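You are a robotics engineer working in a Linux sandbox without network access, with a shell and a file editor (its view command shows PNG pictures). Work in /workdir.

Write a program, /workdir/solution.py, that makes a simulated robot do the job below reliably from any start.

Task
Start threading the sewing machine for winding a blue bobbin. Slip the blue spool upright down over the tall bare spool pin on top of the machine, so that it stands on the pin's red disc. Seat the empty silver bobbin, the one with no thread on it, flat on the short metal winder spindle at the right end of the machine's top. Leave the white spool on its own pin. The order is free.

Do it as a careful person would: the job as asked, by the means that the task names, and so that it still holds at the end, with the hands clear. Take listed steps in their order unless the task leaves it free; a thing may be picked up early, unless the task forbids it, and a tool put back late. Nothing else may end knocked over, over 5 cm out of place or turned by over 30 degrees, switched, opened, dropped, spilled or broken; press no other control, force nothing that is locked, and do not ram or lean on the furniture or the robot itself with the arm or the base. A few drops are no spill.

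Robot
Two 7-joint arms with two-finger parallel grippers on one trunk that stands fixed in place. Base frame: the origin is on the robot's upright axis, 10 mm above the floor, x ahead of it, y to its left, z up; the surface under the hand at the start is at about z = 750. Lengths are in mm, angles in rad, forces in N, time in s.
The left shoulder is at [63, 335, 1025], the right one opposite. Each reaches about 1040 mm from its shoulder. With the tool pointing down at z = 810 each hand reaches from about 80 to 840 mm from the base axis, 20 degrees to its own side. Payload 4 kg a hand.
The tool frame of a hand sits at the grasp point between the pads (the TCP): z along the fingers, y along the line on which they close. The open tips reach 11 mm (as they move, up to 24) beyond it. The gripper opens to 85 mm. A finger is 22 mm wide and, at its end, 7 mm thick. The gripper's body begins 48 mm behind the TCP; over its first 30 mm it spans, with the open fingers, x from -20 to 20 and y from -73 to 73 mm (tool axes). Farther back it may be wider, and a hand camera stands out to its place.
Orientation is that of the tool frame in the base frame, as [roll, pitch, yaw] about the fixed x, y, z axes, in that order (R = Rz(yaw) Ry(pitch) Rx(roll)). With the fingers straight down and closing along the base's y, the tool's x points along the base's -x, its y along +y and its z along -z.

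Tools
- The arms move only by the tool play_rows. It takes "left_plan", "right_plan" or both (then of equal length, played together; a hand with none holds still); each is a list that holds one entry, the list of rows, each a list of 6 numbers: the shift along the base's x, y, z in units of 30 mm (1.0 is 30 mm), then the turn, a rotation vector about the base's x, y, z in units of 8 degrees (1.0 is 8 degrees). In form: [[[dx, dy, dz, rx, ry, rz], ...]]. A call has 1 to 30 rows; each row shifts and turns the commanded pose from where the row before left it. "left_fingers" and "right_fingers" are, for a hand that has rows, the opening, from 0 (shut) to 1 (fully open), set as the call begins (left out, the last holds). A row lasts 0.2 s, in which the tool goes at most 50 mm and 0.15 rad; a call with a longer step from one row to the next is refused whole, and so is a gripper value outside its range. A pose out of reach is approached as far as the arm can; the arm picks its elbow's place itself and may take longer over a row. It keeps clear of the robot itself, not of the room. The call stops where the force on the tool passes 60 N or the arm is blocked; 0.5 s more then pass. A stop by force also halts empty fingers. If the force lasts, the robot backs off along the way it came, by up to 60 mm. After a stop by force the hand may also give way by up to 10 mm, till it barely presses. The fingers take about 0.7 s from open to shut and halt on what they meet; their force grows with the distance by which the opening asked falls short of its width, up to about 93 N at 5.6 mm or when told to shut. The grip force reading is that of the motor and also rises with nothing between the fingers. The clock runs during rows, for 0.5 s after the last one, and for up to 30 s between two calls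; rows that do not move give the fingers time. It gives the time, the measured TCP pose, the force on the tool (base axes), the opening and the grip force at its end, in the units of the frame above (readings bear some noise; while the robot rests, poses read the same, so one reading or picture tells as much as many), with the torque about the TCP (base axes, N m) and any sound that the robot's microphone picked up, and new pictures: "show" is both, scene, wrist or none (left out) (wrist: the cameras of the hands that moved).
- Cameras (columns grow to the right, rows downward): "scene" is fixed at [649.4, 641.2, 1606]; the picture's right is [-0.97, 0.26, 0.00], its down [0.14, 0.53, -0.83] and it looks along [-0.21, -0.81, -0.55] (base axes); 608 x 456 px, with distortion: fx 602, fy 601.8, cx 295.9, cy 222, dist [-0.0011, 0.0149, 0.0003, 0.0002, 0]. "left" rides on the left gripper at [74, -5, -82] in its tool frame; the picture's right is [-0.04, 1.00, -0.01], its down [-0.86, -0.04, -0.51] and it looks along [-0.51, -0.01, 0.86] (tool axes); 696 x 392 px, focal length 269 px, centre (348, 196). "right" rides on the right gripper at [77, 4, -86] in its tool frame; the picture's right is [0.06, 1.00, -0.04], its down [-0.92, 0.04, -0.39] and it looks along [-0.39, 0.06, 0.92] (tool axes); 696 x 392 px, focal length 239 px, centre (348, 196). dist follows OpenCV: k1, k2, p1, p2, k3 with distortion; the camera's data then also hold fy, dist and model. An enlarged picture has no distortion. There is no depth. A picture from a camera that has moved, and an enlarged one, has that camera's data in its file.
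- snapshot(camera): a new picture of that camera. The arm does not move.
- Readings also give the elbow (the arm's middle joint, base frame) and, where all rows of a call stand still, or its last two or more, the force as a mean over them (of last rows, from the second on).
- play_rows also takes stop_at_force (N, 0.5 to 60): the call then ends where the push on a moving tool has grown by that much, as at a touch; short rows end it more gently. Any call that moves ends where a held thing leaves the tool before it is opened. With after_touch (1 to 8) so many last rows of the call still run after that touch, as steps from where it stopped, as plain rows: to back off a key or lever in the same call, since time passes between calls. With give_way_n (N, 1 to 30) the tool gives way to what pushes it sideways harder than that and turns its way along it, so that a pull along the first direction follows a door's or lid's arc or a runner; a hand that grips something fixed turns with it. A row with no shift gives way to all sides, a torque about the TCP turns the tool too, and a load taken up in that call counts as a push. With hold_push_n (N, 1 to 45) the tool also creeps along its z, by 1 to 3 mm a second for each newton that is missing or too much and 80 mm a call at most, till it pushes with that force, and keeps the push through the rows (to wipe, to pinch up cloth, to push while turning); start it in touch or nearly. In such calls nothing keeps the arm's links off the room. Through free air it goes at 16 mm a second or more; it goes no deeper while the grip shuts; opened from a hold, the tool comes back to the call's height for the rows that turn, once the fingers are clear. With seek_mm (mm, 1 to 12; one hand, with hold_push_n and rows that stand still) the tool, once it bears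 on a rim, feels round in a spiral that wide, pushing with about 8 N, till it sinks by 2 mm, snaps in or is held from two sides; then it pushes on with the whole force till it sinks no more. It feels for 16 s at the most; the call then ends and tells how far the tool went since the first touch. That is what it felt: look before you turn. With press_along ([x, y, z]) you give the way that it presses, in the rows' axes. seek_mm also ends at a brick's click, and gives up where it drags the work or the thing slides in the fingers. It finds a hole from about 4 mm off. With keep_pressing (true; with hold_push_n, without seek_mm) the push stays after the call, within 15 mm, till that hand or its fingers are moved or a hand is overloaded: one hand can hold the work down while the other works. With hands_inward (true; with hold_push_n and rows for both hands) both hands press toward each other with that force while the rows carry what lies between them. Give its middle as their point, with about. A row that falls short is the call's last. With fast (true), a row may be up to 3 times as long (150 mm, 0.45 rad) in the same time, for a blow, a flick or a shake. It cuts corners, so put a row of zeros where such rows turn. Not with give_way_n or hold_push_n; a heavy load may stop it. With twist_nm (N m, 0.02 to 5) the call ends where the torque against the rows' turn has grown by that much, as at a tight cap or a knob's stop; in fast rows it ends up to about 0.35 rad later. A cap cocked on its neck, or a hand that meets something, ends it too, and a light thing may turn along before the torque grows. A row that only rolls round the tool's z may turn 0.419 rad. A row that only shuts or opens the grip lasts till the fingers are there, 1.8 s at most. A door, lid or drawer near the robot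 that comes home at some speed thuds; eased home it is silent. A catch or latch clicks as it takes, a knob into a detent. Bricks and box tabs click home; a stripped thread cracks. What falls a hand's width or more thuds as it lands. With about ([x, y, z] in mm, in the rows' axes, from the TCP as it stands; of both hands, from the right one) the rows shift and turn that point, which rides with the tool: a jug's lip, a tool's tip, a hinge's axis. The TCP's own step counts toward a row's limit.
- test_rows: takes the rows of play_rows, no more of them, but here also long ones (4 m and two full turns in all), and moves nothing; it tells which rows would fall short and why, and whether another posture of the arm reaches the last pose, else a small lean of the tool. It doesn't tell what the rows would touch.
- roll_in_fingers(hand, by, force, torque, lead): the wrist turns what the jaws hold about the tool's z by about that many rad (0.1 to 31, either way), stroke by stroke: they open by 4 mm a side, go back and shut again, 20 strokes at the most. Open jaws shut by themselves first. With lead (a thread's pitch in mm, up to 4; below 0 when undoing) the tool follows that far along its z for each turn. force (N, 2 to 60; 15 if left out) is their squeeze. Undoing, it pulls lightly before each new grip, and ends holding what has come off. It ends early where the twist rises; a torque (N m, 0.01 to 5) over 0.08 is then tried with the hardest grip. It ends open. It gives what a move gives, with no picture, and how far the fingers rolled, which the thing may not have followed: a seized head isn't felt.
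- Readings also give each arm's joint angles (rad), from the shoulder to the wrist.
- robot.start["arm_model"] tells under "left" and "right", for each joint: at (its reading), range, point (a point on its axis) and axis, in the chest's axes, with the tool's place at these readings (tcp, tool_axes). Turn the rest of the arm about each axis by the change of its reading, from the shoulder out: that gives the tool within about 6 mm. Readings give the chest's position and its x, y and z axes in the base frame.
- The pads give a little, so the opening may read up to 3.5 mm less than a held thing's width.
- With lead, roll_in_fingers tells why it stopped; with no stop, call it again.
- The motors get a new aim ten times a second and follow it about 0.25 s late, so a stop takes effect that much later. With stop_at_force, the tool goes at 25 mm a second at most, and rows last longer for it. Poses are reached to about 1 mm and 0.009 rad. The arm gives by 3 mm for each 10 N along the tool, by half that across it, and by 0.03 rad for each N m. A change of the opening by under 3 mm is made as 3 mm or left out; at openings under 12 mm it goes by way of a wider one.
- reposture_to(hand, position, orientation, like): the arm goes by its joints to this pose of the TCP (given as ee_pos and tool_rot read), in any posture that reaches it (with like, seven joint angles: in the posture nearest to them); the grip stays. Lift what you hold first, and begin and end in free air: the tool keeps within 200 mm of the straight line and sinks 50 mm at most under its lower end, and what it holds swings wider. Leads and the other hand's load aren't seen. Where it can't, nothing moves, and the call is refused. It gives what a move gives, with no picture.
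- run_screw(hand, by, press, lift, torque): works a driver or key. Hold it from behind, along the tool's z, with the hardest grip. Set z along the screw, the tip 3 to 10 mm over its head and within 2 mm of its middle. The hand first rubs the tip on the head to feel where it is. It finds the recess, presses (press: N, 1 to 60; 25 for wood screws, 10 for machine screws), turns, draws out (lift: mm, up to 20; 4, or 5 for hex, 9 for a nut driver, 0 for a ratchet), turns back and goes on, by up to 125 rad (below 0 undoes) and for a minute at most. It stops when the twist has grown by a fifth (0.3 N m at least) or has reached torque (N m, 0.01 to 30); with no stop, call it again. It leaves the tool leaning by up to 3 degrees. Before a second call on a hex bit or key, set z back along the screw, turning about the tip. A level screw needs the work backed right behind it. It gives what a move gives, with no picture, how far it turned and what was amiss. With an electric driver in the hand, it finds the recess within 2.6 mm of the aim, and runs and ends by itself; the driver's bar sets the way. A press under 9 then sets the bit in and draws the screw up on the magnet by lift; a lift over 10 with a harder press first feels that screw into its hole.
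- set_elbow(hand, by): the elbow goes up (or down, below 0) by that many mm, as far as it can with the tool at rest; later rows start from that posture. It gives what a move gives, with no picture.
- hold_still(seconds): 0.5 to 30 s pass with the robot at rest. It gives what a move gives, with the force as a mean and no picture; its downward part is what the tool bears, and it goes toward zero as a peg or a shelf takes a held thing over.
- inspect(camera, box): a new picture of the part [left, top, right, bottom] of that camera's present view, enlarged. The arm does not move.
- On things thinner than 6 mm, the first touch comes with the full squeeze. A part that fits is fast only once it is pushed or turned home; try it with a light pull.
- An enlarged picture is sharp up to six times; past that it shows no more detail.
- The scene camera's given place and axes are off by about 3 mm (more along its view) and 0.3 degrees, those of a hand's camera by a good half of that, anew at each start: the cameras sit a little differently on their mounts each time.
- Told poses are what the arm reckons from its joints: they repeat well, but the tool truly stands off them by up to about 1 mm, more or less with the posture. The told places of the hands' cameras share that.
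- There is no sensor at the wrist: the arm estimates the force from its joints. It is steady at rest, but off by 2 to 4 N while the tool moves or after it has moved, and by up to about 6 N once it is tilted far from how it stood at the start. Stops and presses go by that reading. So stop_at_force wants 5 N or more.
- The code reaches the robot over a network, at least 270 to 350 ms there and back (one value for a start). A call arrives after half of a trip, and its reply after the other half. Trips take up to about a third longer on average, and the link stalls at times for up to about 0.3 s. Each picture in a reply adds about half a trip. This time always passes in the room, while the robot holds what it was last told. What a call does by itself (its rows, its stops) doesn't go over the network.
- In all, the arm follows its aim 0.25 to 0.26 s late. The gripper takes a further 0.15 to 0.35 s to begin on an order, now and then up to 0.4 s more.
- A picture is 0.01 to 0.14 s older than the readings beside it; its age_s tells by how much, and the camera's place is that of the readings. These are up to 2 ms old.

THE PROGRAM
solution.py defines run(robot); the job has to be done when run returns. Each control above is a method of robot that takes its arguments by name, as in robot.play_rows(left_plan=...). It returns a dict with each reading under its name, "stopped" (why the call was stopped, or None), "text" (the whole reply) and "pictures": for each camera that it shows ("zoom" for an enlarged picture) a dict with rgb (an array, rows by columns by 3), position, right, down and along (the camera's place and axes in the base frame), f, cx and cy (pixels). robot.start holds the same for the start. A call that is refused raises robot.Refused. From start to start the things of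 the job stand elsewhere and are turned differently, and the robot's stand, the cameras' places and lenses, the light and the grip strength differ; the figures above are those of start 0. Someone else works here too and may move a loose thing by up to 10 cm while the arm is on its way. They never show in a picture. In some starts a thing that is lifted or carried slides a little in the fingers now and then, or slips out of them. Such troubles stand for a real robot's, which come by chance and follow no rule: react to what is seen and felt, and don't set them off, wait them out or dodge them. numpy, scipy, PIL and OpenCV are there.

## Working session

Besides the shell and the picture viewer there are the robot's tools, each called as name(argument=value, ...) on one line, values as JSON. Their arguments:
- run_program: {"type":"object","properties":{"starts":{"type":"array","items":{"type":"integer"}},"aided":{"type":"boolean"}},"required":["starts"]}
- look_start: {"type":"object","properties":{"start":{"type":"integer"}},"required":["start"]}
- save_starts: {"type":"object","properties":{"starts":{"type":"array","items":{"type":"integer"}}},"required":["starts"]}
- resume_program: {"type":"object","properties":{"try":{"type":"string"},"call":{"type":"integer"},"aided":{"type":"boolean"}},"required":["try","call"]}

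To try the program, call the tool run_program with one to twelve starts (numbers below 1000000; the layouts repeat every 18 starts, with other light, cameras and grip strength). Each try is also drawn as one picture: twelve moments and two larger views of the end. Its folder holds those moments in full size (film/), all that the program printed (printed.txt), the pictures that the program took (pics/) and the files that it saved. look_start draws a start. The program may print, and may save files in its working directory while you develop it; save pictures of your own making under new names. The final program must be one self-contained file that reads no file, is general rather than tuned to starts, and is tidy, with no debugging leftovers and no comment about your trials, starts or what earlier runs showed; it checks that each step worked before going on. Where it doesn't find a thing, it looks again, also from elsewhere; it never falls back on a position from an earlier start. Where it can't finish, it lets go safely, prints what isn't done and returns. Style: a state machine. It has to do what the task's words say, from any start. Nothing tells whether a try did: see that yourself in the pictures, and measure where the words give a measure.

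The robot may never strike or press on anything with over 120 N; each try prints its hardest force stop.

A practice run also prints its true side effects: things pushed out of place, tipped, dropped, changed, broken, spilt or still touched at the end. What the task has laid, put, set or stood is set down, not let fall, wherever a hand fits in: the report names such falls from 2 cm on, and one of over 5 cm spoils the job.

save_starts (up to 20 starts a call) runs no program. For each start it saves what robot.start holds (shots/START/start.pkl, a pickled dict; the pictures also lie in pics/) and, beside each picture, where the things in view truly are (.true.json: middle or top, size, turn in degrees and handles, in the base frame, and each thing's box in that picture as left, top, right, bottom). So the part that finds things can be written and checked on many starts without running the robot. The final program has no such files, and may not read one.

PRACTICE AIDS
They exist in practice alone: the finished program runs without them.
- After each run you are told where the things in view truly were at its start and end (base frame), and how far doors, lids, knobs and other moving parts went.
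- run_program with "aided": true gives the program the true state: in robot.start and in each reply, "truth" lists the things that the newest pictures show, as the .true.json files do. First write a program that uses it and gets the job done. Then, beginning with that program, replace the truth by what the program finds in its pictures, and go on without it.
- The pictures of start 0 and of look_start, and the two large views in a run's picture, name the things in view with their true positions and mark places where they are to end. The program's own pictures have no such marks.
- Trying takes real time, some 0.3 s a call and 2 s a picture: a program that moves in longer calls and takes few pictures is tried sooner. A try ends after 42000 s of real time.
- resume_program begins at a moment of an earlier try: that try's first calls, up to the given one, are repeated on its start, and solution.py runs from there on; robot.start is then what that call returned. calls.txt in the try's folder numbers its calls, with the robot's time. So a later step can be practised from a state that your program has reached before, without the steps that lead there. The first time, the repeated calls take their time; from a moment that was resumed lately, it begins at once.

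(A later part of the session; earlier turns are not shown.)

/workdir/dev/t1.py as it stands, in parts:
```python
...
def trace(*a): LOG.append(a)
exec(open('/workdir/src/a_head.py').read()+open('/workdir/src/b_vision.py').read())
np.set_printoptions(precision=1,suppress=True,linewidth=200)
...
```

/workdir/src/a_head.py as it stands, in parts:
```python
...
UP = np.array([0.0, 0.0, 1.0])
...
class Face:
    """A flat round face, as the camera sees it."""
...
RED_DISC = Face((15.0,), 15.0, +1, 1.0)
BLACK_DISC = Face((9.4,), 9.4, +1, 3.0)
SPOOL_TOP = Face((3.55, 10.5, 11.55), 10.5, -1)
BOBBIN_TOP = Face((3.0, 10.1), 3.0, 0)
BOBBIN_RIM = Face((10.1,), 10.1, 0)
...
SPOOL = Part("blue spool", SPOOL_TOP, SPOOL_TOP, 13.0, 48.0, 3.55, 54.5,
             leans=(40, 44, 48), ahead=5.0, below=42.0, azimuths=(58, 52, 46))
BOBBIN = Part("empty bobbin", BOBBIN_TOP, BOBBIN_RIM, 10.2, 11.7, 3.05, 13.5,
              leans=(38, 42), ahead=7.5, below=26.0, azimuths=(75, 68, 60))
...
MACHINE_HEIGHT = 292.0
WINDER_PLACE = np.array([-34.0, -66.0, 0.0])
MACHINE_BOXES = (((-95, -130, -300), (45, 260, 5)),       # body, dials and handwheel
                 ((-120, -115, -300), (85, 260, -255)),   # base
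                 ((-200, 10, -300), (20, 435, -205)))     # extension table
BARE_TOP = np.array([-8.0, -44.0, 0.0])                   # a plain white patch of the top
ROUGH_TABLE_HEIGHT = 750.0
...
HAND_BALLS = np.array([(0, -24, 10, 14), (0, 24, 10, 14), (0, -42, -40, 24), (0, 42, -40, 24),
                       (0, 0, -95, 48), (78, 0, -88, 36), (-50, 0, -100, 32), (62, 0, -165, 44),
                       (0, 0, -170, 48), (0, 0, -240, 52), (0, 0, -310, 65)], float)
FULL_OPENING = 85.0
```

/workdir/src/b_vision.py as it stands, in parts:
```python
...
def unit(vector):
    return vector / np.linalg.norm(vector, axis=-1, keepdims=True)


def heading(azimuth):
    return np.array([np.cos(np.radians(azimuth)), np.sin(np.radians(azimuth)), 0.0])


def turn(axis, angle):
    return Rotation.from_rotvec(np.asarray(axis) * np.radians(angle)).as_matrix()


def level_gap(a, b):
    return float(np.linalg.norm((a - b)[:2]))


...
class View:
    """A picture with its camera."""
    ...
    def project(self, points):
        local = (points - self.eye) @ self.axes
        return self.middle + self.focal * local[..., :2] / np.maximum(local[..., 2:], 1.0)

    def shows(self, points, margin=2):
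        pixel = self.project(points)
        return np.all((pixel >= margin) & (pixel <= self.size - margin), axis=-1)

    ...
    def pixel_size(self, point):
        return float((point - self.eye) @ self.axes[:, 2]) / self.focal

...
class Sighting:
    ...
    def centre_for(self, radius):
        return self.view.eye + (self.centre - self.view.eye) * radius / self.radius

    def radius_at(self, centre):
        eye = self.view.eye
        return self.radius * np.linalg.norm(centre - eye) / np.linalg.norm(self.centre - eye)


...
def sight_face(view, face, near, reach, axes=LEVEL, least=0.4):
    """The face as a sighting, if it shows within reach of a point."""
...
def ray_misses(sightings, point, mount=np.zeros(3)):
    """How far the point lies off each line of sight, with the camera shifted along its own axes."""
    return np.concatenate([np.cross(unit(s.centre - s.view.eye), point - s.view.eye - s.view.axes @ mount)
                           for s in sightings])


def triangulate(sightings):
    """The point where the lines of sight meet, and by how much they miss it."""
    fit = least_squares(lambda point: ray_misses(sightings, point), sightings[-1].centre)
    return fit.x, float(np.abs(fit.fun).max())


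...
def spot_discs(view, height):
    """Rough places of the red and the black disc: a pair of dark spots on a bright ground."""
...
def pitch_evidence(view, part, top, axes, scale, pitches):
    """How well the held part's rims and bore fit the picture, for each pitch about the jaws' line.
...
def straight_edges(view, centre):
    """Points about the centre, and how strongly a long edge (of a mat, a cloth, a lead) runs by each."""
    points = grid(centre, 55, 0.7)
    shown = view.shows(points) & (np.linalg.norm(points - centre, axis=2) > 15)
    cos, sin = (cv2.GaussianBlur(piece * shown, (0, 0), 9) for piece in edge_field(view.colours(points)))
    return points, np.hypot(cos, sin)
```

View /tmp/f.png

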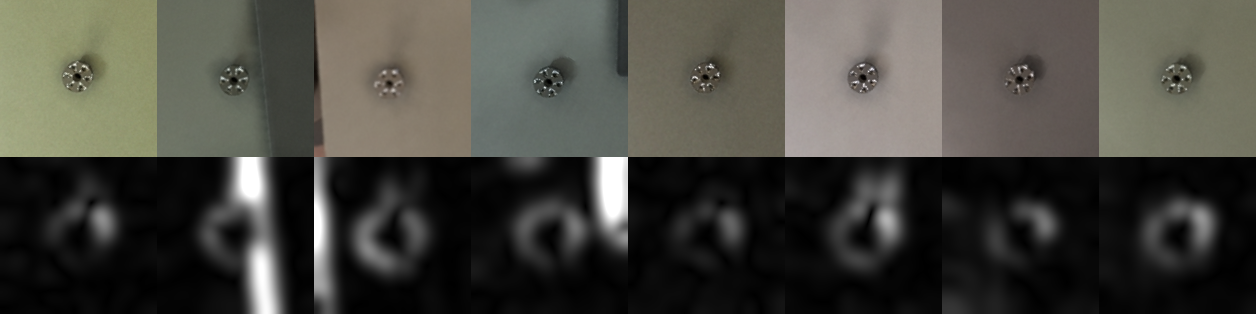

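```bash
cd /workdir; python3 - <<'E'
s=open('src/a_head.py').read()
a=s.index('MACHINE_BOXES'); b=s.index('BARE_TOP')
s=s[:a]+'''MACHINE_BOXES = np.array([((-97, -135, -300), (60, 262, 0)),     # body, dials and handwheel
                          ((-120, -120, -300), (85, 262, -270)),  # the mat it stands on
                          ((-198, 12, -300), (18, 435, -205)),    # extension table
                          ((-14, 32, 0), (14, 60, 56)),           # white spool
                          ((-3, -3, 0), (3, 3, 56)),              # bare pin
                          ((-41, -45, 0), (-27, -31, 15))], float)  # winder switch
'''+s[b:]
s=s.replace('Face((3.0, 10.1), 3.0, 0)','Face((3.0, 10.1), 3.07, 0)')
open('src/a_head.py','w').write(s)
E
cat > src/c_arm.py <<'E'


# ---------------------------------------------------------------- the arm

class Trouble(Exception):
    """A step did not work as meant."""


@dataclass(frozen=True)
class Pose:
    position: np.ndarray
    axes: np.ndarray

    def place(self, local):
        return self.position + np.asarray(local, float) @ self.axes.T

    def local(self, points):
        return (points - self.position) @ self.axes

    def shifted(self, shift):
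        return Pose(self.position + shift, self.axes)

    def raised_to(self, height):
        return self.shifted(max(0.0, height - self.position[2]) * UP)

    def step_to(self, goal):
        """The shift and the rotation vector that lead to the goal."""
        return goal.position - self.position, Rotation.from_matrix(goal.axes @ self.axes.T).as_rotvec()

    def toward(self, goal, share):
        shift, spin = self.step_to(goal)
        return Pose(self.position + share * shift, Rotation.from_rotvec(share * spin).as_matrix() @ self.axes)


def tool_axes(azimuth, lean):
    """The fingers lean out of the vertical toward the azimuth and close level; the camera is on top."""
    return turn(UP, azimuth) @ turn([0, 1, 0], -lean) @ np.diag([1.0, -1.0, -1.0])


def lean_of(axes):
    return float(np.degrees(np.arctan2(axes[2, 0], -axes[2, 2])))


class Arm:
    """One arm with its gripper and camera."""

    def __init__(self, robot, side):
        self.robot, self.side = robot, side
        self.reading = robot.start
        self.aim = self.pose
        self.mount = np.zeros(3)
        self.lens, self.lens_pose = View(robot.start["pictures"][side]), self.pose
        model = robot.start["arm_model"][side]
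        shoulder, elbow, wrist = np.array(model["point"])[[1, 3, 5]]
        self.shoulder = robot.start["chest position"] + shoulder @ np.array(robot.start["chest axes"])
        self.length = np.linalg.norm(elbow - shoulder) + np.linalg.norm(wrist - elbow)
        self.hand_length = np.linalg.norm(model["tcp"] - wrist)

    @property
    def pose(self):
        return Pose(np.array(self.reading[f"{self.side}_ee_pos"], float),
                    Rotation.from_euler("xyz", self.reading[f"{self.side}_tool_rot"]).as_matrix())

    @property
    def opening(self):
        return self.reading[f"{self.side}_opening"]

    def spare_reach(self, pose):
        return self.length - np.linalg.norm(pose.place([0, 0, -self.hand_length]) - self.shoulder)

    @staticmethod
    def row(start, goal):
        shift, spin = start.step_to(goal)
        return np.r_[shift / 30, np.degrees(spin) / 8]

    def can_follow(self, poses):
        rows = [self.row(a, b).tolist() for a, b in zip([self.aim] + poses, poses)]
        reply = self.robot.test_rows(**{f"{self.side}_plan": [rows]})
        trace("test", reply["text"][:200])
        return "short by" not in reply["text"]

    def play(self, rows, opening=None, **options):
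        if opening is not None:
            options[f"{self.side}_fingers"] = float(np.clip(opening / FULL_OPENING, 0, 1))
        plan = {f"{self.side}_plan": [np.asarray(rows, float).tolist()]}
        self.reading = self.robot.play_rows(**plan, **options)
        if self.reading["stopped"]:
            self.aim = self.pose
        else:
            total = np.sum(rows, 0)
            self.aim = Pose(self.aim.position + 30 * total[:3],
                            Rotation.from_rotvec(np.radians(8 * total[3:])).as_matrix() @ self.aim.axes)
        trace_move(self, options)
        return self.reading["stopped"]

    def move(self, goal, step=28.0, opening=None, rest=0):
        """Go straight to a pose, easing in and out, and stand still for some rows."""
        shift, spin = self.aim.step_to(goal)
        if np.linalg.norm(shift) < 0.1 and np.linalg.norm(spin) < 0.001 and opening is None and not rest:
            return
        count = int(np.ceil(max(np.linalg.norm(shift) / step, np.linalg.norm(spin) / 0.085, 2)))
        time = np.linspace(0, 1, count + 1)
        rows = np.outer(np.r_[np.diff(3 * time ** 2 - 2 * time ** 3), np.zeros(rest)], self.row(self.aim, goal))
        for first in range(0, len(rows), 30):
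            if self.play(rows[first:first + 30], opening):
                raise Trouble(self.reading["stopped"])
        if np.linalg.norm(self.pose.position - goal.position) > 4:
            self.play(np.zeros((5, 6)))
            if np.linalg.norm(self.pose.position - goal.position) > 4:
                raise Trouble("the arm fell short of its aim")

    def feel_down(self, height, step, force=6.0):
        """Sink to a height, or till the tool touches something. Tells whether it touched."""
        start = self.aim
        drop = start.position[2] - height
        count = int(np.ceil(drop / step))
        for first in range(0, count, 30):
            rows = [[0, 0, -drop / count / 30, 0, 0, 0]] * min(30, count - first)
            if self.play(rows, stop_at_force=force):
                if "row's line" in self.reading["stopped"]:
                    self.aim = start.shifted((self.pose.position[2] - start.position[2]) * UP)
                return True
        return False

    def seek_down(self, width):
        """Bear down lightly and feel about for the hole."""
        self.play(np.zeros((5, 6)), hold_push_n=6, seek_mm=width, press_along=[0, 0, -1])
        self.aim = self.pose

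    def grip(self, opening):
        self.play(np.zeros((1, 6)), opening)
        self.play(np.zeros((1, 6)))

    def view(self, picture):
        trace_view(picture)
        return View(picture, View(picture).axes @ self.mount)

    def look(self):
        return self.view(self.robot.snapshot(camera=self.side)["pictures"][self.side])

    def zoom(self, point, half):
        """An enlarged view of so many mm about a point; None if the camera does not cover it."""
        twin = self.lens_pose.place(self.pose.local(point))
        if not self.lens.shows(twin, margin=4):
            return None
        pixel, spread = self.lens.project(twin), half / self.lens.pixel_size(twin)
        box = np.clip([pixel - spread, pixel + spread], 0, self.lens.size).round().astype(int)
        return self.view(self.robot.inspect(camera=self.side, box=box.ravel().tolist())["pictures"]["zoom"])

    def sight(self, face, near, reach, least=0.4):
        view = self.zoom(near, reach + 1.4 * max(face.circles))
        return view and sight_face(view, face, near, reach, least=least)

    def viewpoint(self, point, axes, height, back=0.0):
        """The pose at a height above a point with the camera right over it, or drawn back from there."""
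        eye = axes @ self.lens_pose.local(self.lens.eye)
        forward = np.cross(UP, axes[:, 1])
        return Pose(point + height * UP - eye * [1, 1, 0] - back * forward, axes)


class Machine:
    """Where the sewing machine stands, told by its two seats."""

    def __init__(self, red, black):
        self.seats = {SPOOL: red, BOBBIN: black}
        seen = black - red
        self.azimuth = float(np.degrees(np.angle(complex(*seen[:2]) / complex(*WINDER_PLACE[:2]))))
        self.frame = Pose(red, turn(UP, self.azimuth))
        self.table = red[2] - MACHINE_HEIGHT
        self.clear_height = red[2] + 106

    def spot(self, x, y, above_table):
        return self.frame.place([x, y, above_table - MACHINE_HEIGHT])

    def axes(self, azimuth, lean):
        return tool_axes(self.azimuth + azimuth, lean)

    def room(self, pose, floor=-np.inf):
        """For each ball of the hand, its distance from those parts of the machine that top the floor."""
        boxes = MACHINE_BOXES[MACHINE_BOXES[:, 1, 2] + self.frame.position[2] > floor]
        centres = self.frame.local(pose.place(HAND_BALLS[:, :3]))[:, None]
        gaps = np.linalg.norm(centres - np.clip(centres, boxes[:, 0], boxes[:, 1]), axis=2)
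        return gaps.min(1, initial=1000.0) - HAND_BALLS[:, 3]

    def way(self, start, goal):
        """Up, across and down: low over the table where that keeps off the machine, else above it."""
        level = max(start.position[2], goal.position[2], self.table + 125)
        high_start, high_goal = start.raised_to(level), goal.raised_to(level)
        if min(self.room(high_start.toward(high_goal, share)).min() for share in np.linspace(0, 1, 25)) < 12:
            level = max(level, self.clear_height)
        return [start.raised_to(level), goal.raised_to(level), goal]
E
cat > src/d_job.py <<'E'


# ---------------------------------------------------------------- the job

class State(Enum):
    PARK = auto()
    SURVEY = auto()
    CHOOSE = auto()
    FIND = auto()
    APPROACH = auto()
    GRASP = auto()
    CARRY = auto()
    ALIGN = auto()
    SEAT = auto()
    RELEASE = auto()
    VERIFY = auto()
    SET_BACK = auto()
    RECOVER = auto()
    ABANDON = auto()
    WITHDRAW = auto()
    DONE = auto()


class Job:
    """The state machine. Each state is a method that gives the next state or raises Trouble."""

    MAX_SETBACKS = 9

    def __init__(self, robot):
        self.robot = robot
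        self.arm, self.idle_arm = Arm(robot, "right"), Arm(robot, "left")
        self.machine = None
        self.lean, self.azimuth = {}, {}    # how the tool stands at each part's seat
        self.seated, self.abandoned = set(), set()
        self.setbacks = {None: 0, SPOOL: 0, BOBBIN: 0}
        self.scale = {SPOOL: 1.0, BOBBIN: 1.0}
        self.part = None                    # the part in work
        self.top = None                     # the middle of its upper face, as last seen loose
        self.grasp_pose = None              # where the hand takes it
        self.landings = []                  # poses at which the fingers touched down too early
        self.held = None                    # its upper face in the tool's axes

    def run(self):
        state = State.PARK
        while state is not State.DONE:
            trace("STATE", state.name, self.part and self.part.name)
            try:
                state = getattr(self, state.name.lower())()
            except (Trouble, self.robot.Refused) as trouble:
                print(f"{state.name.lower()}: {trouble}")
                trace("TROUBLE", trouble)
                state = self.after_trouble(state)
        for part in (SPOOL, BOBBIN):
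            print(f"The {part.name} is seated." if part in self.seated else f"NOT DONE: the {part.name} is not seated.")

    def after_trouble(self, state):
        if state is State.WITHDRAW:
            return State.DONE
        if state is State.ABANDON:
            return State.WITHDRAW
        self.setbacks[self.part] += 1
        if self.part is None:
            return State.SURVEY if self.setbacks[None] < 3 else State.WITHDRAW
        return State.RECOVER if self.setbacks[self.part] <= self.MAX_SETBACKS else State.ABANDON

    # ------------------------------------------------------------ helpers

    @property
    def seat_place(self):
        return self.machine.seats[self.part]

    @property
    def width(self):
        return 2 * self.part.radius * self.scale[self.part]

    @property
    def height(self):
        return self.part.height * self.scale[self.part]

    def holding(self):
        return self.held is not None and -4.5 < self.arm.opening - self.width < 3

    def route(self, goal, then=()):
        """A way to the goal that the arm can follow, also on through some further poses; or None."""
        machine, start = self.machine, self.arm.aim
        hub = Pose(machine.spot(-280, -170, 170), machine.axes(85, lean_of(goal.axes)))
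        for way in (machine.way(start, goal), machine.way(start, hub) + machine.way(hub, goal)):
            if self.arm.can_follow(way + list(then)):
                return way
        return None

    def follow(self, way, opening=None):
        if way is None:
            raise Trouble("the arm cannot get there")
        for pose in way[:-1]:
            self.arm.move(pose)
        self.arm.move(way[-1], step=20, opening=opening, rest=2 if opening is None else 5)

    def travel(self, goal, opening=None):
        self.follow(self.route(goal), opening)

    def upright_at(self, foot, azimuth):
        """The pose at which the held part stands upright with its foot at a point."""
        axes = turn(UP, azimuth) @ self.held.axes.T
        return Pose(foot + self.height * UP - axes @ self.held.position, axes)

    # ------------------------------------------------------------ the machine

    def park(self):
        """Take the left hand out to its own side."""
        pose = self.idle_arm.pose
        aside = self.idle_arm.shoulder + [250, 90, 0]
        self.idle_arm.move(Pose(np.r_[aside[:2], min(pose.position[2], aside[2] + 200)], pose.axes))
        return State.SURVEY

    def survey(self):
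        """Look about for the machine's two seats, and measure them closely."""
        top = ROUGH_TABLE_HEIGHT + MACHINE_HEIGHT
        for x, y, azimuth in ((540, -50, 30), (520, 70, 35), (560, -170, 15), (440, -80, 30), (620, -40, 30)):
            outlook = Pose(np.array([x, y, top + 180]), tool_axes(azimuth, 47))
            self.arm.turn_camera_up(outlook)
            for red, black in spot_discs(self.arm.look(), top)[:2]:
                if self.measure_seats(Machine(red, black)):
                    return State.CHOOSE
        raise Trouble("the spool pin and the winder were not found")

    def choose_stances(self, machine):
        """For each seat, the best lean and heading of the tool that leave the arm some reach to spare."""
        for part, seat in machine.seats.items():
            over = np.r_[seat[:2], machine.clear_height]
            stances = [(lean, azimuth) for lean in part.leans for azimuth in part.azimuths]
            spare = [self.arm.spare_reach(Pose(over, machine.axes(azimuth, lean))) for lean, azimuth in stances]
            self.lean[part], self.azimuth[part] = stances[int(np.argmax(np.minimum(spare, 10)))]
            trace("stance", self.lean[part], self.azimuth[part], np.round(spare))

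    def measure_seats(self, rough):
        """Sight both discs with the hand turned several ways; that also tells how the camera is mounted."""
        self.choose_stances(rough)
        red, black = rough.seats[SPOOL], rough.seats[BOBBIN]
        middle, view = (red + black) / 2, self.arm.viewpoint
        tour = [(view(middle, rough.axes(-5, 42), 130, back=110), (SPOOL, BOBBIN)),
                (view(middle, rough.axes(85, 40), 125, back=130), (SPOOL, BOBBIN))]
        if not self.arm.can_follow([pose for pose, _ in tour]):
            return False
        discs, seats = {SPOOL: RED_DISC, BOBBIN: BLACK_DISC}, dict(rough.seats)
        sightings = {SPOOL: [], BOBBIN: []}

        def sight_from(pose, parts):
            self.arm.move(pose, rest=3)
            for part in parts:
                seen = self.arm.sight(discs[part], seats[part], 22 if len(sightings[part]) < 2 else 6, least=0.55)
                if not seen:
                    return False
                sightings[part].append(seen)
                seats[part] = triangulate(sightings[part])[0] if len(sightings[part]) > 1 else seen.centre
            return True

        if not all(sight_from(*stop) for stop in tour):
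            return False
        machine = Machine(seats[SPOOL], seats[BOBBIN])
        self.choose_stances(machine)
        for part in (SPOOL, BOBBIN):
            if not sight_from(view(seats[part], machine.axes(self.azimuth[part], self.lean[part]), 90), (part,)):
                return False
        fit = least_squares(lambda p: np.r_[ray_misses(sightings[SPOOL], p[:3], p[6:]),
                                            ray_misses(sightings[BOBBIN], p[3:6], p[6:]), 0.12 * p[6:]],
                            np.r_[seats[SPOOL], seats[BOBBIN], 0, 0, 0])
        trace("seats", fit.x, np.abs(fit.fun[:-3]).max())
        if np.abs(fit.fun[:-3]).max() > 1.5 or abs(fit.x[2] - fit.x[5]) > 10:
            return False
        self.machine = Machine(fit.x[:3], fit.x[3:6])
        self.arm.mount = self.arm.mount + fit.x[6:]
        return True

    # ------------------------------------------------------------ picking up

    def choose(self):
        waiting = [part for part in (SPOOL, BOBBIN) if part not in self.seated | self.abandoned]
        if not waiting:
            return State.WITHDRAW
        self.part, self.top, self.landings = waiting[0], None, []
        return State.FIND

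    def outlooks(self):
        """Poses to search from, each with the places that are looked at closely from there."""
        spot, axes, rise = self.machine.spot, self.machine.axes, self.height

        def over_table(x, y, azimuth, xs, ys):
            return (self.arm.viewpoint(spot(x, y, 0), axes(azimuth, 29), 340),
                    [spot(a, b, rise) for a in xs for b in ys])

        near, across = (-410, -300, -190), (20, -90, -200, -310)
        yield over_table(-300, -190, 90, near, across)
        yield over_table(-330, -130, 40, near + (-80,), across + (-420,))
        yield (self.arm.viewpoint(spot(-45, -30, MACHINE_HEIGHT), axes(50, 38), 125, back=30),
               [spot(-25, y, MACHINE_HEIGHT + rise) for y in (-50, 60, 170)])
        yield over_table(-200, -340, 70, (-430, -320, -210, -100, 10), (-190, -300, -410, -520))
        yield over_table(-300, 80, 80, (-430, -320, -210, -130), (20, 130, 240, 350))

    def find(self):
        """Search for the part, first where it was last seen."""
        likely = self.machine.spot(-280, -120, 0) if self.top is None else self.top
        for pose, places in self.outlooks():
            way = self.route(pose)
            if way is None:
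                continue
            self.follow(way, FULL_OPENING)
            for place in sorted(places, key=lambda place: level_gap(place, likely)):
                seen = self.arm.sight(self.part.top, place, 58, least=0.3)
                seen = seen and self.arm.sight(self.part.top, seen.centre, 10, least=0.45)
                if seen:
                    self.top = seen.centre
                    return State.APPROACH
        self.setbacks[self.part] += 3
        raise Trouble(f"the {self.part.name} was not found")

    def grasp_at(self, azimuth):
        foot = self.top - self.height * UP
        return Pose(foot + self.part.below * UP - self.part.ahead * heading(azimuth),
                    tool_axes(azimuth, self.lean[self.part]))

    def headings(self, edges=None):
        """Headings for the grasp, best first: clear of the machine, of edges, and of failed landings."""
        usual = self.machine.azimuth + (100 if self.top[2] < self.seat_place[2] else self.azimuth[self.part])
        ranked = []
        for azimuth in usual + np.arange(-110, 81, 10):
            pose = self.grasp_at(azimuth)
            room = self.machine.room(pose, floor=self.top[2] - self.height + 8)
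            cost = abs(azimuth - usual) + 5 * max(0, 30 - room[2:].min()) + 20 * max(0, 5 - room[:2].min())
            cost += sum(300 for old in self.landings if abs(old.axes[:, 1] @ pose.axes[:, 1]) > 0.9)
            if edges:
                ahead, aside = np.moveaxis((edges[0] - self.top) @ turn(UP, azimuth)[:, :2], 2, 0)
                under_fingers = (np.abs(ahead - 2) < 12) & (np.abs(np.abs(aside) - self.width / 2 - 9) < 6)
                cost += 2000 * np.maximum(edges[1][under_fingers] - 0.2, 0).mean()
            if room[2:].min() > 6:
                ranked.append((cost, azimuth))
        trace("headings", [(round(c), round(a)) for c, a in sorted(ranked)[:6]])
        return [azimuth for _, azimuth in sorted(ranked)]

    def approach(self):
        """Fix the part's place from a slanting and a straight view, and hover over it."""
        arm, part = self.arm, self.part
        slants = (arm.viewpoint(self.top, tool_axes(azimuth, self.lean[part]), 135 - self.height, back=100)
                  for azimuth in self.headings())
        ways = (self.route(pose) for pose in slants if self.machine.room(pose).min() > 12)
        self.follow(next(filter(None, ways), None))
        slanting = arm.sight(part.top, self.top, 22)
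        if not slanting:
            raise Trouble(f"the {part.name} is no longer where it was seen")
        self.top = slanting.centre
        around = arm.zoom(self.top, 65) if part is BOBBIN else None
        for azimuth in self.headings(around and straight_edges(around, self.top - self.height / 2 * UP)):
            pose = self.grasp_at(azimuth)
            way = self.route(pose.raised_to(self.top[2] + 50), then=[pose.shifted(-12 * UP)])
            if way:
                break
        else:
            raise Trouble(f"the {part.name} cannot be reached")
        self.follow(way, self.width + (9 if part is BOBBIN else 14))
        straight = arm.sight(part.top, self.top, 14)
        top, miss = triangulate([slanting, straight]) if straight else (None, np.inf)
        trace("top", top, miss, straight and slanting.radius_at(top) / part.top.gauge, self.machine.table)
        if miss > 1.5 or abs(slanting.radius_at(top) / part.top.gauge - 1) > 0.12:
            raise Trouble(f"the {part.name} has moved")
        self.top = top
        self.scale[part] = float(np.clip(slanting.radius_at(top) / part.top.gauge, 0.94, 1.06))
        self.grasp_pose = self.grasp_at(azimuth)
        arm.move(self.grasp_pose.raised_to(top[2] + 36), step=10)
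        return State.GRASP

    def lower_fingers(self):
        """Bring the open fingers down beside the part; for the low bobbin, to just over the table."""
        arm, level = self.arm, self.grasp_pose.position[2]
        if self.part is SPOOL:
            if arm.feel_down(level, step=4, force=8) and arm.pose.position[2] > level + 6:
                self.landings.append(arm.pose)
                raise Trouble("the fingers met something on their way down")
            return
        touched = arm.feel_down(level + 6, step=2.5) or arm.feel_down(level - 9, step=0.8)
        reached = arm.pose.position[2]
        trace("touch", touched, reached - level)
        confirmed = reached < level + 7 and any(abs(old.position[2] - reached) < 1.2 for old in self.landings)
        if not touched or (reached > level + 3 and not confirmed):
            self.landings.append(arm.pose)
            raise Trouble("the fingers did not come down on the table")
        arm.move(arm.aim.shifted(1.2 * UP))

    def grasp(self):
        arm, part = self.arm, self.part
        self.check_unmoved()
        self.lower_fingers()
        self.check_unmoved()
        arm.grip(self.width - 7)
        pose = arm.pose
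        jaws = unit(pose.axes[:, 1] * [-1, -1, 0])
        self.held = Pose(pose.local(self.top) * [1, 0, 1],
                         pose.axes.T @ np.column_stack([np.cross(jaws, UP), jaws, UP]))
        if not self.holding():
            raise Trouble(f"the fingers did not close on the {part.name}")
        return State.CARRY

    def check_unmoved(self):
        seen = self.arm.sight(self.part.top, self.top, 8)
        if not seen or level_gap(seen.centre, self.top) > 3:
            raise Trouble(f"the {self.part.name} has moved")

    # ------------------------------------------------------------ putting on

    def carry(self):
        """Lift the part and bring it over the machine's white top, where it shows clearly."""
        self.arm.move(self.arm.aim.shifted(65 * UP), step=12)
        foot = self.machine.frame.place(BARE_TOP) + max(42, self.part.pin_height + 9) * UP
        goal = self.upright_at(foot, self.machine.azimuth + self.azimuth[self.part])
        self.travel(goal.raised_to(self.machine.clear_height))
        self.arm.move(goal, step=12, rest=2)
        return State.ALIGN

    def measure_held(self):
        """See how the part sits in the fingers now. Tells whether it could be made out."""
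        part, pose = self.part, self.arm.pose
        near, axes = pose.place(self.held.position), pose.axes @ self.held.axes
        view = self.arm.zoom(near, part.radius + 13)
        tries = (sight_face(view, part.top, near, 11, turn(axes[:, 1], pitch) @ axes, least=0.5)
                 for pitch in (0, 14, -14, 22, -22, 30, -30, 38, -38))
        seen = next(filter(None, tries), None)
        if not seen:
            return False
        top = seen.centre_for(part.top.gauge * self.scale[part])
        pitches = np.arange(-45, 45.1, 0.5)
        evidence = pitch_evidence(view, part, top, axes, self.scale[part], pitches) - 0.2 * np.abs(pitches)
        pitch = pitches[evidence.argmax()]
        trace("held", "slide", (top - near) @ axes, "pitch", pitch, evidence.max(), "centre", top - self.height / 2 * (turn(axes[:, 1], pitch) @ axes)[:, 2])
        self.held = Pose(pose.local(top), pose.axes.T @ turn(axes[:, 1], pitch) @ axes)
        return True

    def align(self):
        """Stand the part upright, with the lower end of its bore just over the pin."""
        if not self.holding():
            raise Trouble(f"the {self.part.name} has left the fingers")
        if self.measure_held():
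            azimuth = self.machine.azimuth + self.azimuth[self.part]
            home = self.upright_at(self.seat_place, azimuth)
            entry = home.shifted((self.part.pin_height + 7) * UP)
            way = [entry.raised_to(self.seat_place[2] + 65), entry]
            if 22 < lean_of(home.axes) < 62 and self.arm.can_follow(way + [home]):
                for pose in way:
                    self.arm.move(pose, step=8, rest=2)
                return State.SEAT
        print(f"The {self.part.name} sits badly in the fingers and is taken anew.")
        self.setbacks[self.part] += 1
        return State.SET_BACK

    def foot_gap(self):
        return self.arm.pose.place(self.held.position)[2] - self.height - self.seat_place[2]

    def seat(self):
        """Slide the part down its pin; where it bears on the pin's end, feel for the bore."""
        arm, part = self.arm, self.part
        home = arm.pose.position[2] - self.foot_gap()
        for gap, step in ((part.pin_height - 6, 0.8), (6, 3.0), (-6, 0.8)):
            if arm.feel_down(home + gap, step):
                break
        trace("gap", self.foot_gap())
        if self.holding() and self.foot_gap() > 3:
            arm.seek_down(4)
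            trace("gap after seek", self.foot_gap())
        if not self.holding():
            raise Trouble(f"the {part.name} has left the fingers")
        top = self.seat_place + self.height * UP
        seen = self.foot_gap() < 7 and arm.sight(part.seated_top, top, 5, least=0.3)
        trace("before release", seen and seen.centre_for(part.seated_top.gauge * self.scale[part]) - top)
        if not seen or level_gap(seen.centre, top) > 3.5:
            raise Trouble(f"the {part.name} did not go onto its pin")
        return State.RELEASE

    def let_go(self):
        self.arm.grip(self.width + 6)
        self.held = None
        self.arm.move(self.arm.aim.shifted(50 * UP), step=7)

    def release(self):
        self.let_go()
        return State.VERIFY

    def sits_home(self, part):
        """Whether the part's upper face is on its pin's line and its own height above the seat."""
        top = self.machine.seats[part] + part.height * self.scale[part] * UP
        axes = self.machine.axes(self.azimuth[part], self.lean[part])
        sightings = []
        for back in (0, 110, 70):
            self.travel(self.arm.viewpoint(self.machine.seats[part], axes, 98, back), 60)
            sightings += filter(None, [self.arm.sight(part.seated_top, top, 3)])
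            if len(sightings) > 1:
                centre, miss = triangulate([sightings[0], sightings[-1]])
                trace("verify", centre - top, miss)
                if miss < 1 and level_gap(centre, top) < 2.5 and abs(centre[2] - top[2]) < 2.5:
                    return True
        return False

    def verify(self):
        self.top = self.seat_place + self.height * UP
        if not self.sits_home(self.part):
            raise Trouble(f"the {self.part.name} does not sit on its seat")
        self.seated.add(self.part)
        return State.CHOOSE

    # ------------------------------------------------------------ setbacks and the end

    def set_back(self):
        """Stand the part on the table again, to take it with a fresh grip."""
        jaws = self.grasp_pose.axes[:, 1]
        foot = self.top - self.height * UP
        pose = self.upright_at(foot, np.degrees(np.arctan2(jaws[0], -jaws[1])))
        self.travel(pose.shifted(20 * UP))
        self.arm.feel_down(pose.position[2] - 8, step=1)
        self.let_go()
        return State.FIND

    def recover(self):
        """Draw the hand straight up, then go on with the part in it, or search for the part."""
        self.arm.play(np.zeros((3, 6)))
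        if self.holding():
            return State.CARRY
        if self.held is not None:
            self.held = None
            self.arm.grip(self.width + 10)
        return State.FIND

    def abandon(self):
        self.abandoned.add(self.part)
        if self.holding():
            self.set_back()
        return State.CHOOSE

    def withdraw(self):
        """Take the hand clear of everything."""
        if self.machine:
            self.travel(Pose(self.machine.spot(-260, -170, MACHINE_HEIGHT + 110), self.machine.axes(60, 40)))
        return State.DONE


def run(robot):
    Job(robot).run()
E
python3 - <<'E'
s=open('/workdir/src/c_arm.py').read()
s=s.replace('''    def feel_down(''','''    def turn_camera_up(self, goal):
        """Swing to a pose in free air, in the posture with the elbow up and the wrist untwisted."""
        self.reading = self.robot.reposture_to(
            hand=self.side, position=goal.position.tolist(), like=[0.5, 0.3, 0.0, 1.3, 0.0, 0.9, 0.0],
            orientation=Rotation.from_matrix(goal.axes).as_euler("xyz").tolist())
        self.aim = self.pose
        if self.reading["stopped"]:
            raise Trouble(self.reading["stopped"])
        self.move(goal, rest=2)

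    def feel_down(''')
open('/workdir/src/c_arm.py','w').write(s)
s=open('/workdir/src/d_job.py').read()
s=s.replace('''        self.arm.move(self.arm.aim.shifted(65 * UP), step=12)
''','''        aim = self.arm.aim
        self.arm.move(aim.raised_to(min(aim.position[2] + 65, self.machine.clear_height)), step=10)
''')
open('/workdir/src/d_job.py','w').write(s)
E
cat > dev/trace.py <<'E'


np.set_printoptions(precision=2, suppress=True, linewidth=250)
_LOG = []
def trace(*a):
    if not _LOG: _LOG.append(open("log.txt", "w"))
    print(*[round(float(x), 2) if isinstance(x, (float, np.floating)) else x for x in a], file=_LOG[0], flush=True)
_N = [0]
def trace_view(picture):
    _N[0] += 1; trace("  pic", _N[0])
def trace_move(arm, options):
    r, s = arm.reading, arm.side
    things = [(t["name"][-6:], t["centre"], t["tilt"]) for t in r.get("truth", []) if t["name"] in ("thread spool", "empty bobbin")]
    extra = [l for l in r["text"].split("\n") if not l.startswith(("left_", "right_", "chest", "clock", "right joints", "truth"))]
    trace("  t", r["clock"], s[0], arm.pose.position, "err", arm.pose.position - arm.aim.position, "F", r[s + "_force"], "open", arm.opening, r[s + "_finger_force"], "q", np.array(r[s + "_joint angles"]), options or "", things or "", extra or "")
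E
cat > build.sh <<'E'
#!/bin/bash
# build.sh dev [extra.py] | final
cd /workdir
if [ "$1" = final ]; then cat src/*.py | grep -vE '^\s*trace(_move|_view)?\(' > solution.py; else cat src/*.py dev/trace.py $2 > solution.py; fi
python3 -c "import ast;ast.parse(open('solution.py').read())" && wc -l solution.py
E
chmod +x build.sh; ./build.sh dev
```

```text
977 solution.py
```

run_program(starts=[2,3])

```text
start 2: the program ran to its end; ended at 259 s after 164 calls; force stops 0; side effects: none; picture: runs/006_start2/film.png
truly, at the start (base frame, mm): thread spool middle [425.0, -103.0, 787.0], turned -96.0 degrees; right spool pin top [686.0, -44.0, 1054.0], turned -96.0 degrees; empty bobbin middle [422.0, -310.0, 768.0], turned 60.0 degrees; bobbin winder top [646.0, -106.0, 1057.0], turned -96.0 degrees; take-up lever middle [662.0, 147.0, 1048.0], slid to 0.0 (shut -1.0, open 51.0); thread tension dial middle [633.0, 96.0, 1026.0], turned to -0.0 degrees (shut -90.0, open 90.0); acrylic extension table middle [619.0, 187.0, 805.0], turned -96.0 degrees; spool thread middle [679.0, 104.0, 1039.0]; speed slider middle [629.0, 33.0, 998.0], slid to 20.0 (shut 0.0, open 40.0); needle threader lever middle [677.0, 172.0, 892.0], slid to -0.1 (shut 0.0, open 11.0); bobbin winder spindle middle [646.0, -106.0, 1058.0], turned to 0.0 degrees (shut 0.0, open 360.0); threader barrel middle [673.0, 163.0, 879.0], turned to -0.0 degrees (shut 0.0, open 52.0); bobbin winder switch middle [648.0, -79.0, 1061.0], slid to 0.0 (shut 0.0, open 10.0); tweezers middle [560.0, 471.0, 765.0], turned -57.0 degrees; bobbin door middle [638.0, 156.0, 824.0], turned to -0.0 degrees (shut 0.0, open 95.0)
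truly, at the end (base frame, mm): thread spool middle [686.0, -44.0, 1078.0], turned -149.0 degrees; empty bobbin middle [646.0, -107.0, 1062.0], turned -43.0 degrees; bobbin winder top [646.0, -106.0, 1057.0], turned -96.0 degrees; bobbin winder spindle middle [646.0, -106.0, 1058.0], turned to -5.3 degrees (shut 0.0, open 360.0); bobbin winder switch middle [648.0, -79.0, 1061.0], slid to 0.0 (shut 0.0, open 10.0); handwheel middle [655.0, -158.0, 998.0], turned to 0.0 degrees (shut 0.0, open 360.0); stitch pattern dial middle [591.0, -82.0, 948.0], turned to -60.0 degrees (shut -60.0, open 60.0); stitch length dial middle [591.0, -82.0, 884.0], turned to -50.0 degrees (shut -100.0, open 100.0); thread spool middle [690.0, 2.0, 1078.0], turned -96.0 degrees; speed slider middle [629.0, 33.0, 998.0], slid to 20.0 (shut 0.0, open 40.0); sewing machine power switch middle [625.0, -148.0, 848.0], slid to 10.0 (shut 0.0, open 10.0); thread tension dial middle [633.0, 96.0, 1026.0], turned to -0.0 degrees (shut -90.0, open 90.0); sewing machine middle [674.0, 32.0, 936.0], turned -96.0 degrees; spool thread middle [679.0, 104.0, 1039.0]; take-up lever middle [662.0, 147.0, 1048.0], slid to 0.0 (shut -1.0, open 51.0); tweezers middle [560.0, 471.0, 765.0], turned -57.0 degrees
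truly, parts that move: take-up lever slides from -1 (shut) to 51 (open) mm: 0 at the start, 0 to 0 on the way, 0 at the end; thread tension dial turns from -90 (shut) to 90 (open) degrees: -0 at the start, -0 to -0 on the way, -0 at the end; speed slider slides from 0 (shut) to 40 (open) mm: 20 at the start, 20 to 20 on the way, 20 at the end; needle threader lever slides from 0 (shut) to 11 (open) mm: -0.1 at the start, -0.1 to -0.1 on the way, -0.1 at the end; bobbin winder spindle turns from 0 (shut) to 360 (open) degrees: 0 at the start, -5.3 to 0.2 on the way, -5.3 at the end; threader barrel turns from 0 (shut) to 52 (open) degrees: -0 at the start, -0 to -0 on the way, -0 at the end; bobbin winder switch slides from 0 (shut) to 10 (open) mm: 0 at the start, 0 to 0 on the way, 0 at the end; bobbin door turns from 0 (shut) to 95 (open) degrees: -0 at the start, -0 to -0 on the way, -0 at the end
grasp: the fingers did not come down on the table
grasp: the fingers did not come down on the table
The blue spool is seated.
The empty bobbin is seated.

start 3: the program ran to its end; ended at 606 s after 443 calls; force stops 0; side effects: none; picture: runs/006_start3/film.png
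truly, at the start (base frame, mm): thread spool middle [495.0, -23.0, 783.0], turned -94.0 degrees; right spool pin top [754.0, 44.0, 1051.0], turned -94.0 degrees; empty bobbin middle [330.0, -97.0, 765.0], turned 179.0 degrees; bobbin winder top [715.0, -20.0, 1053.0], turned -94.0 degrees; thread tension dial middle [697.0, 182.0, 1022.0], turned to -0.0 degrees (shut -90.0, open 90.0); bobbin winder switch middle [717.0, 8.0, 1057.0], slid to 0.0 (shut 0.0, open 10.0); speed slider middle [695.0, 119.0, 994.0], slid to 20.0 (shut 0.0, open 40.0); bobbin winder spindle middle [715.0, -20.0, 1054.0], turned to 0.0 degrees (shut 0.0, open 360.0); thread spool middle [757.0, 90.0, 1075.0], turned -94.0 degrees; take-up lever middle [724.0, 234.0, 1044.0], slid to 0.0 (shut -1.0, open 51.0)
truly, at the end (base frame, mm): thread spool middle [495.0, -23.0, 783.0], turned -94.0 degrees; right spool pin top [754.0, 44.0, 1051.0], turned -94.0 degrees; empty bobbin middle [330.0, -97.0, 765.0], turned 179.0 degrees; bobbin winder top [715.0, -20.0, 1053.0], turned -94.0 degrees; bobbin winder spindle middle [715.0, -20.0, 1054.0], turned to 0.0 degrees (shut 0.0, open 360.0); bobbin winder switch middle [717.0, 8.0, 1057.0], slid to 0.0 (shut 0.0, open 10.0); handwheel middle [726.0, -72.0, 994.0], turned to 0.0 degrees (shut 0.0, open 360.0); stitch pattern dial middle [660.0, 3.0, 944.0], turned to -60.0 degrees (shut -60.0, open 60.0); thread spool middle [757.0, 90.0, 1075.0], turned -94.0 degrees; stitch length dial middle [660.0, 3.0, 880.0], turned to -50.0 degrees (shut -100.0, open 100.0); speed slider middle [695.0, 119.0, 994.0], slid to 20.0 (shut 0.0, open 40.0); sewing machine power switch middle [696.0, -62.0, 844.0], slid to 10.0 (shut 0.0, open 10.0);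 thread tension dial middle [697.0, 182.0, 1022.0], turned to -0.0 degrees (shut -90.0, open 90.0); sewing machine middle [740.0, 119.0, 932.0], turned -94.0 degrees; take-up lever middle [724.0, 234.0, 1044.0], slid to 0.0 (shut -1.0, open 51.0)
truly, parts that move: thread tension dial turns from -90 (shut) to 90 (open) degrees: -0 at the start, -0 to -0 on the way, -0 at the end; bobbin winder switch slides from 0 (shut) to 10 (open) mm: 0 at the start, 0 to 0 on the way, 0 at the end; speed slider slides from 0 (shut) to 40 (open) mm: 20 at the start, 20 to 20 on the way, 20 at the end; bobbin winder spindle turns from 0 (shut) to 360 (open) degrees: 0 at the start, 0 to 0 on the way, 0 at the end; take-up lever slides from -1 (shut) to 51 (open) mm: 0 at the start, 0 to 0 on the way, 0 at the end; handwheel turns from 0 (shut) to 360 (open) degrees: 0 at the start, 0 to 0 on the way, 0 at the end; stitch pattern dial turns from -60 (shut) to 60 (open) degrees: -60 at the start, -60 to -60 on the way, -60 at the end; stitch length dial turns from -100 (shut) to 100 (open) degrees: -50 at the start, -50 to -50 on the way, -50 at the end
find: the blue spool was not found
find: the blue spool was not found
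find: the blue spool was not found
approach: the empty bobbin has moved
approach: the empty bobbin has moved
approach: the empty bobbin has moved
approach: the empty bobbin has moved
approach: the empty bobbin has moved
approach: the empty bobbin has moved
approach: the empty bobbin has moved
approach: the empty bobbin has moved
approach: the empty bobbin has moved
approach: the arm fell short of its aim
NOT DONE: the blue spool is not seated.
NOT DONE: the empty bobbin is not seated.
```

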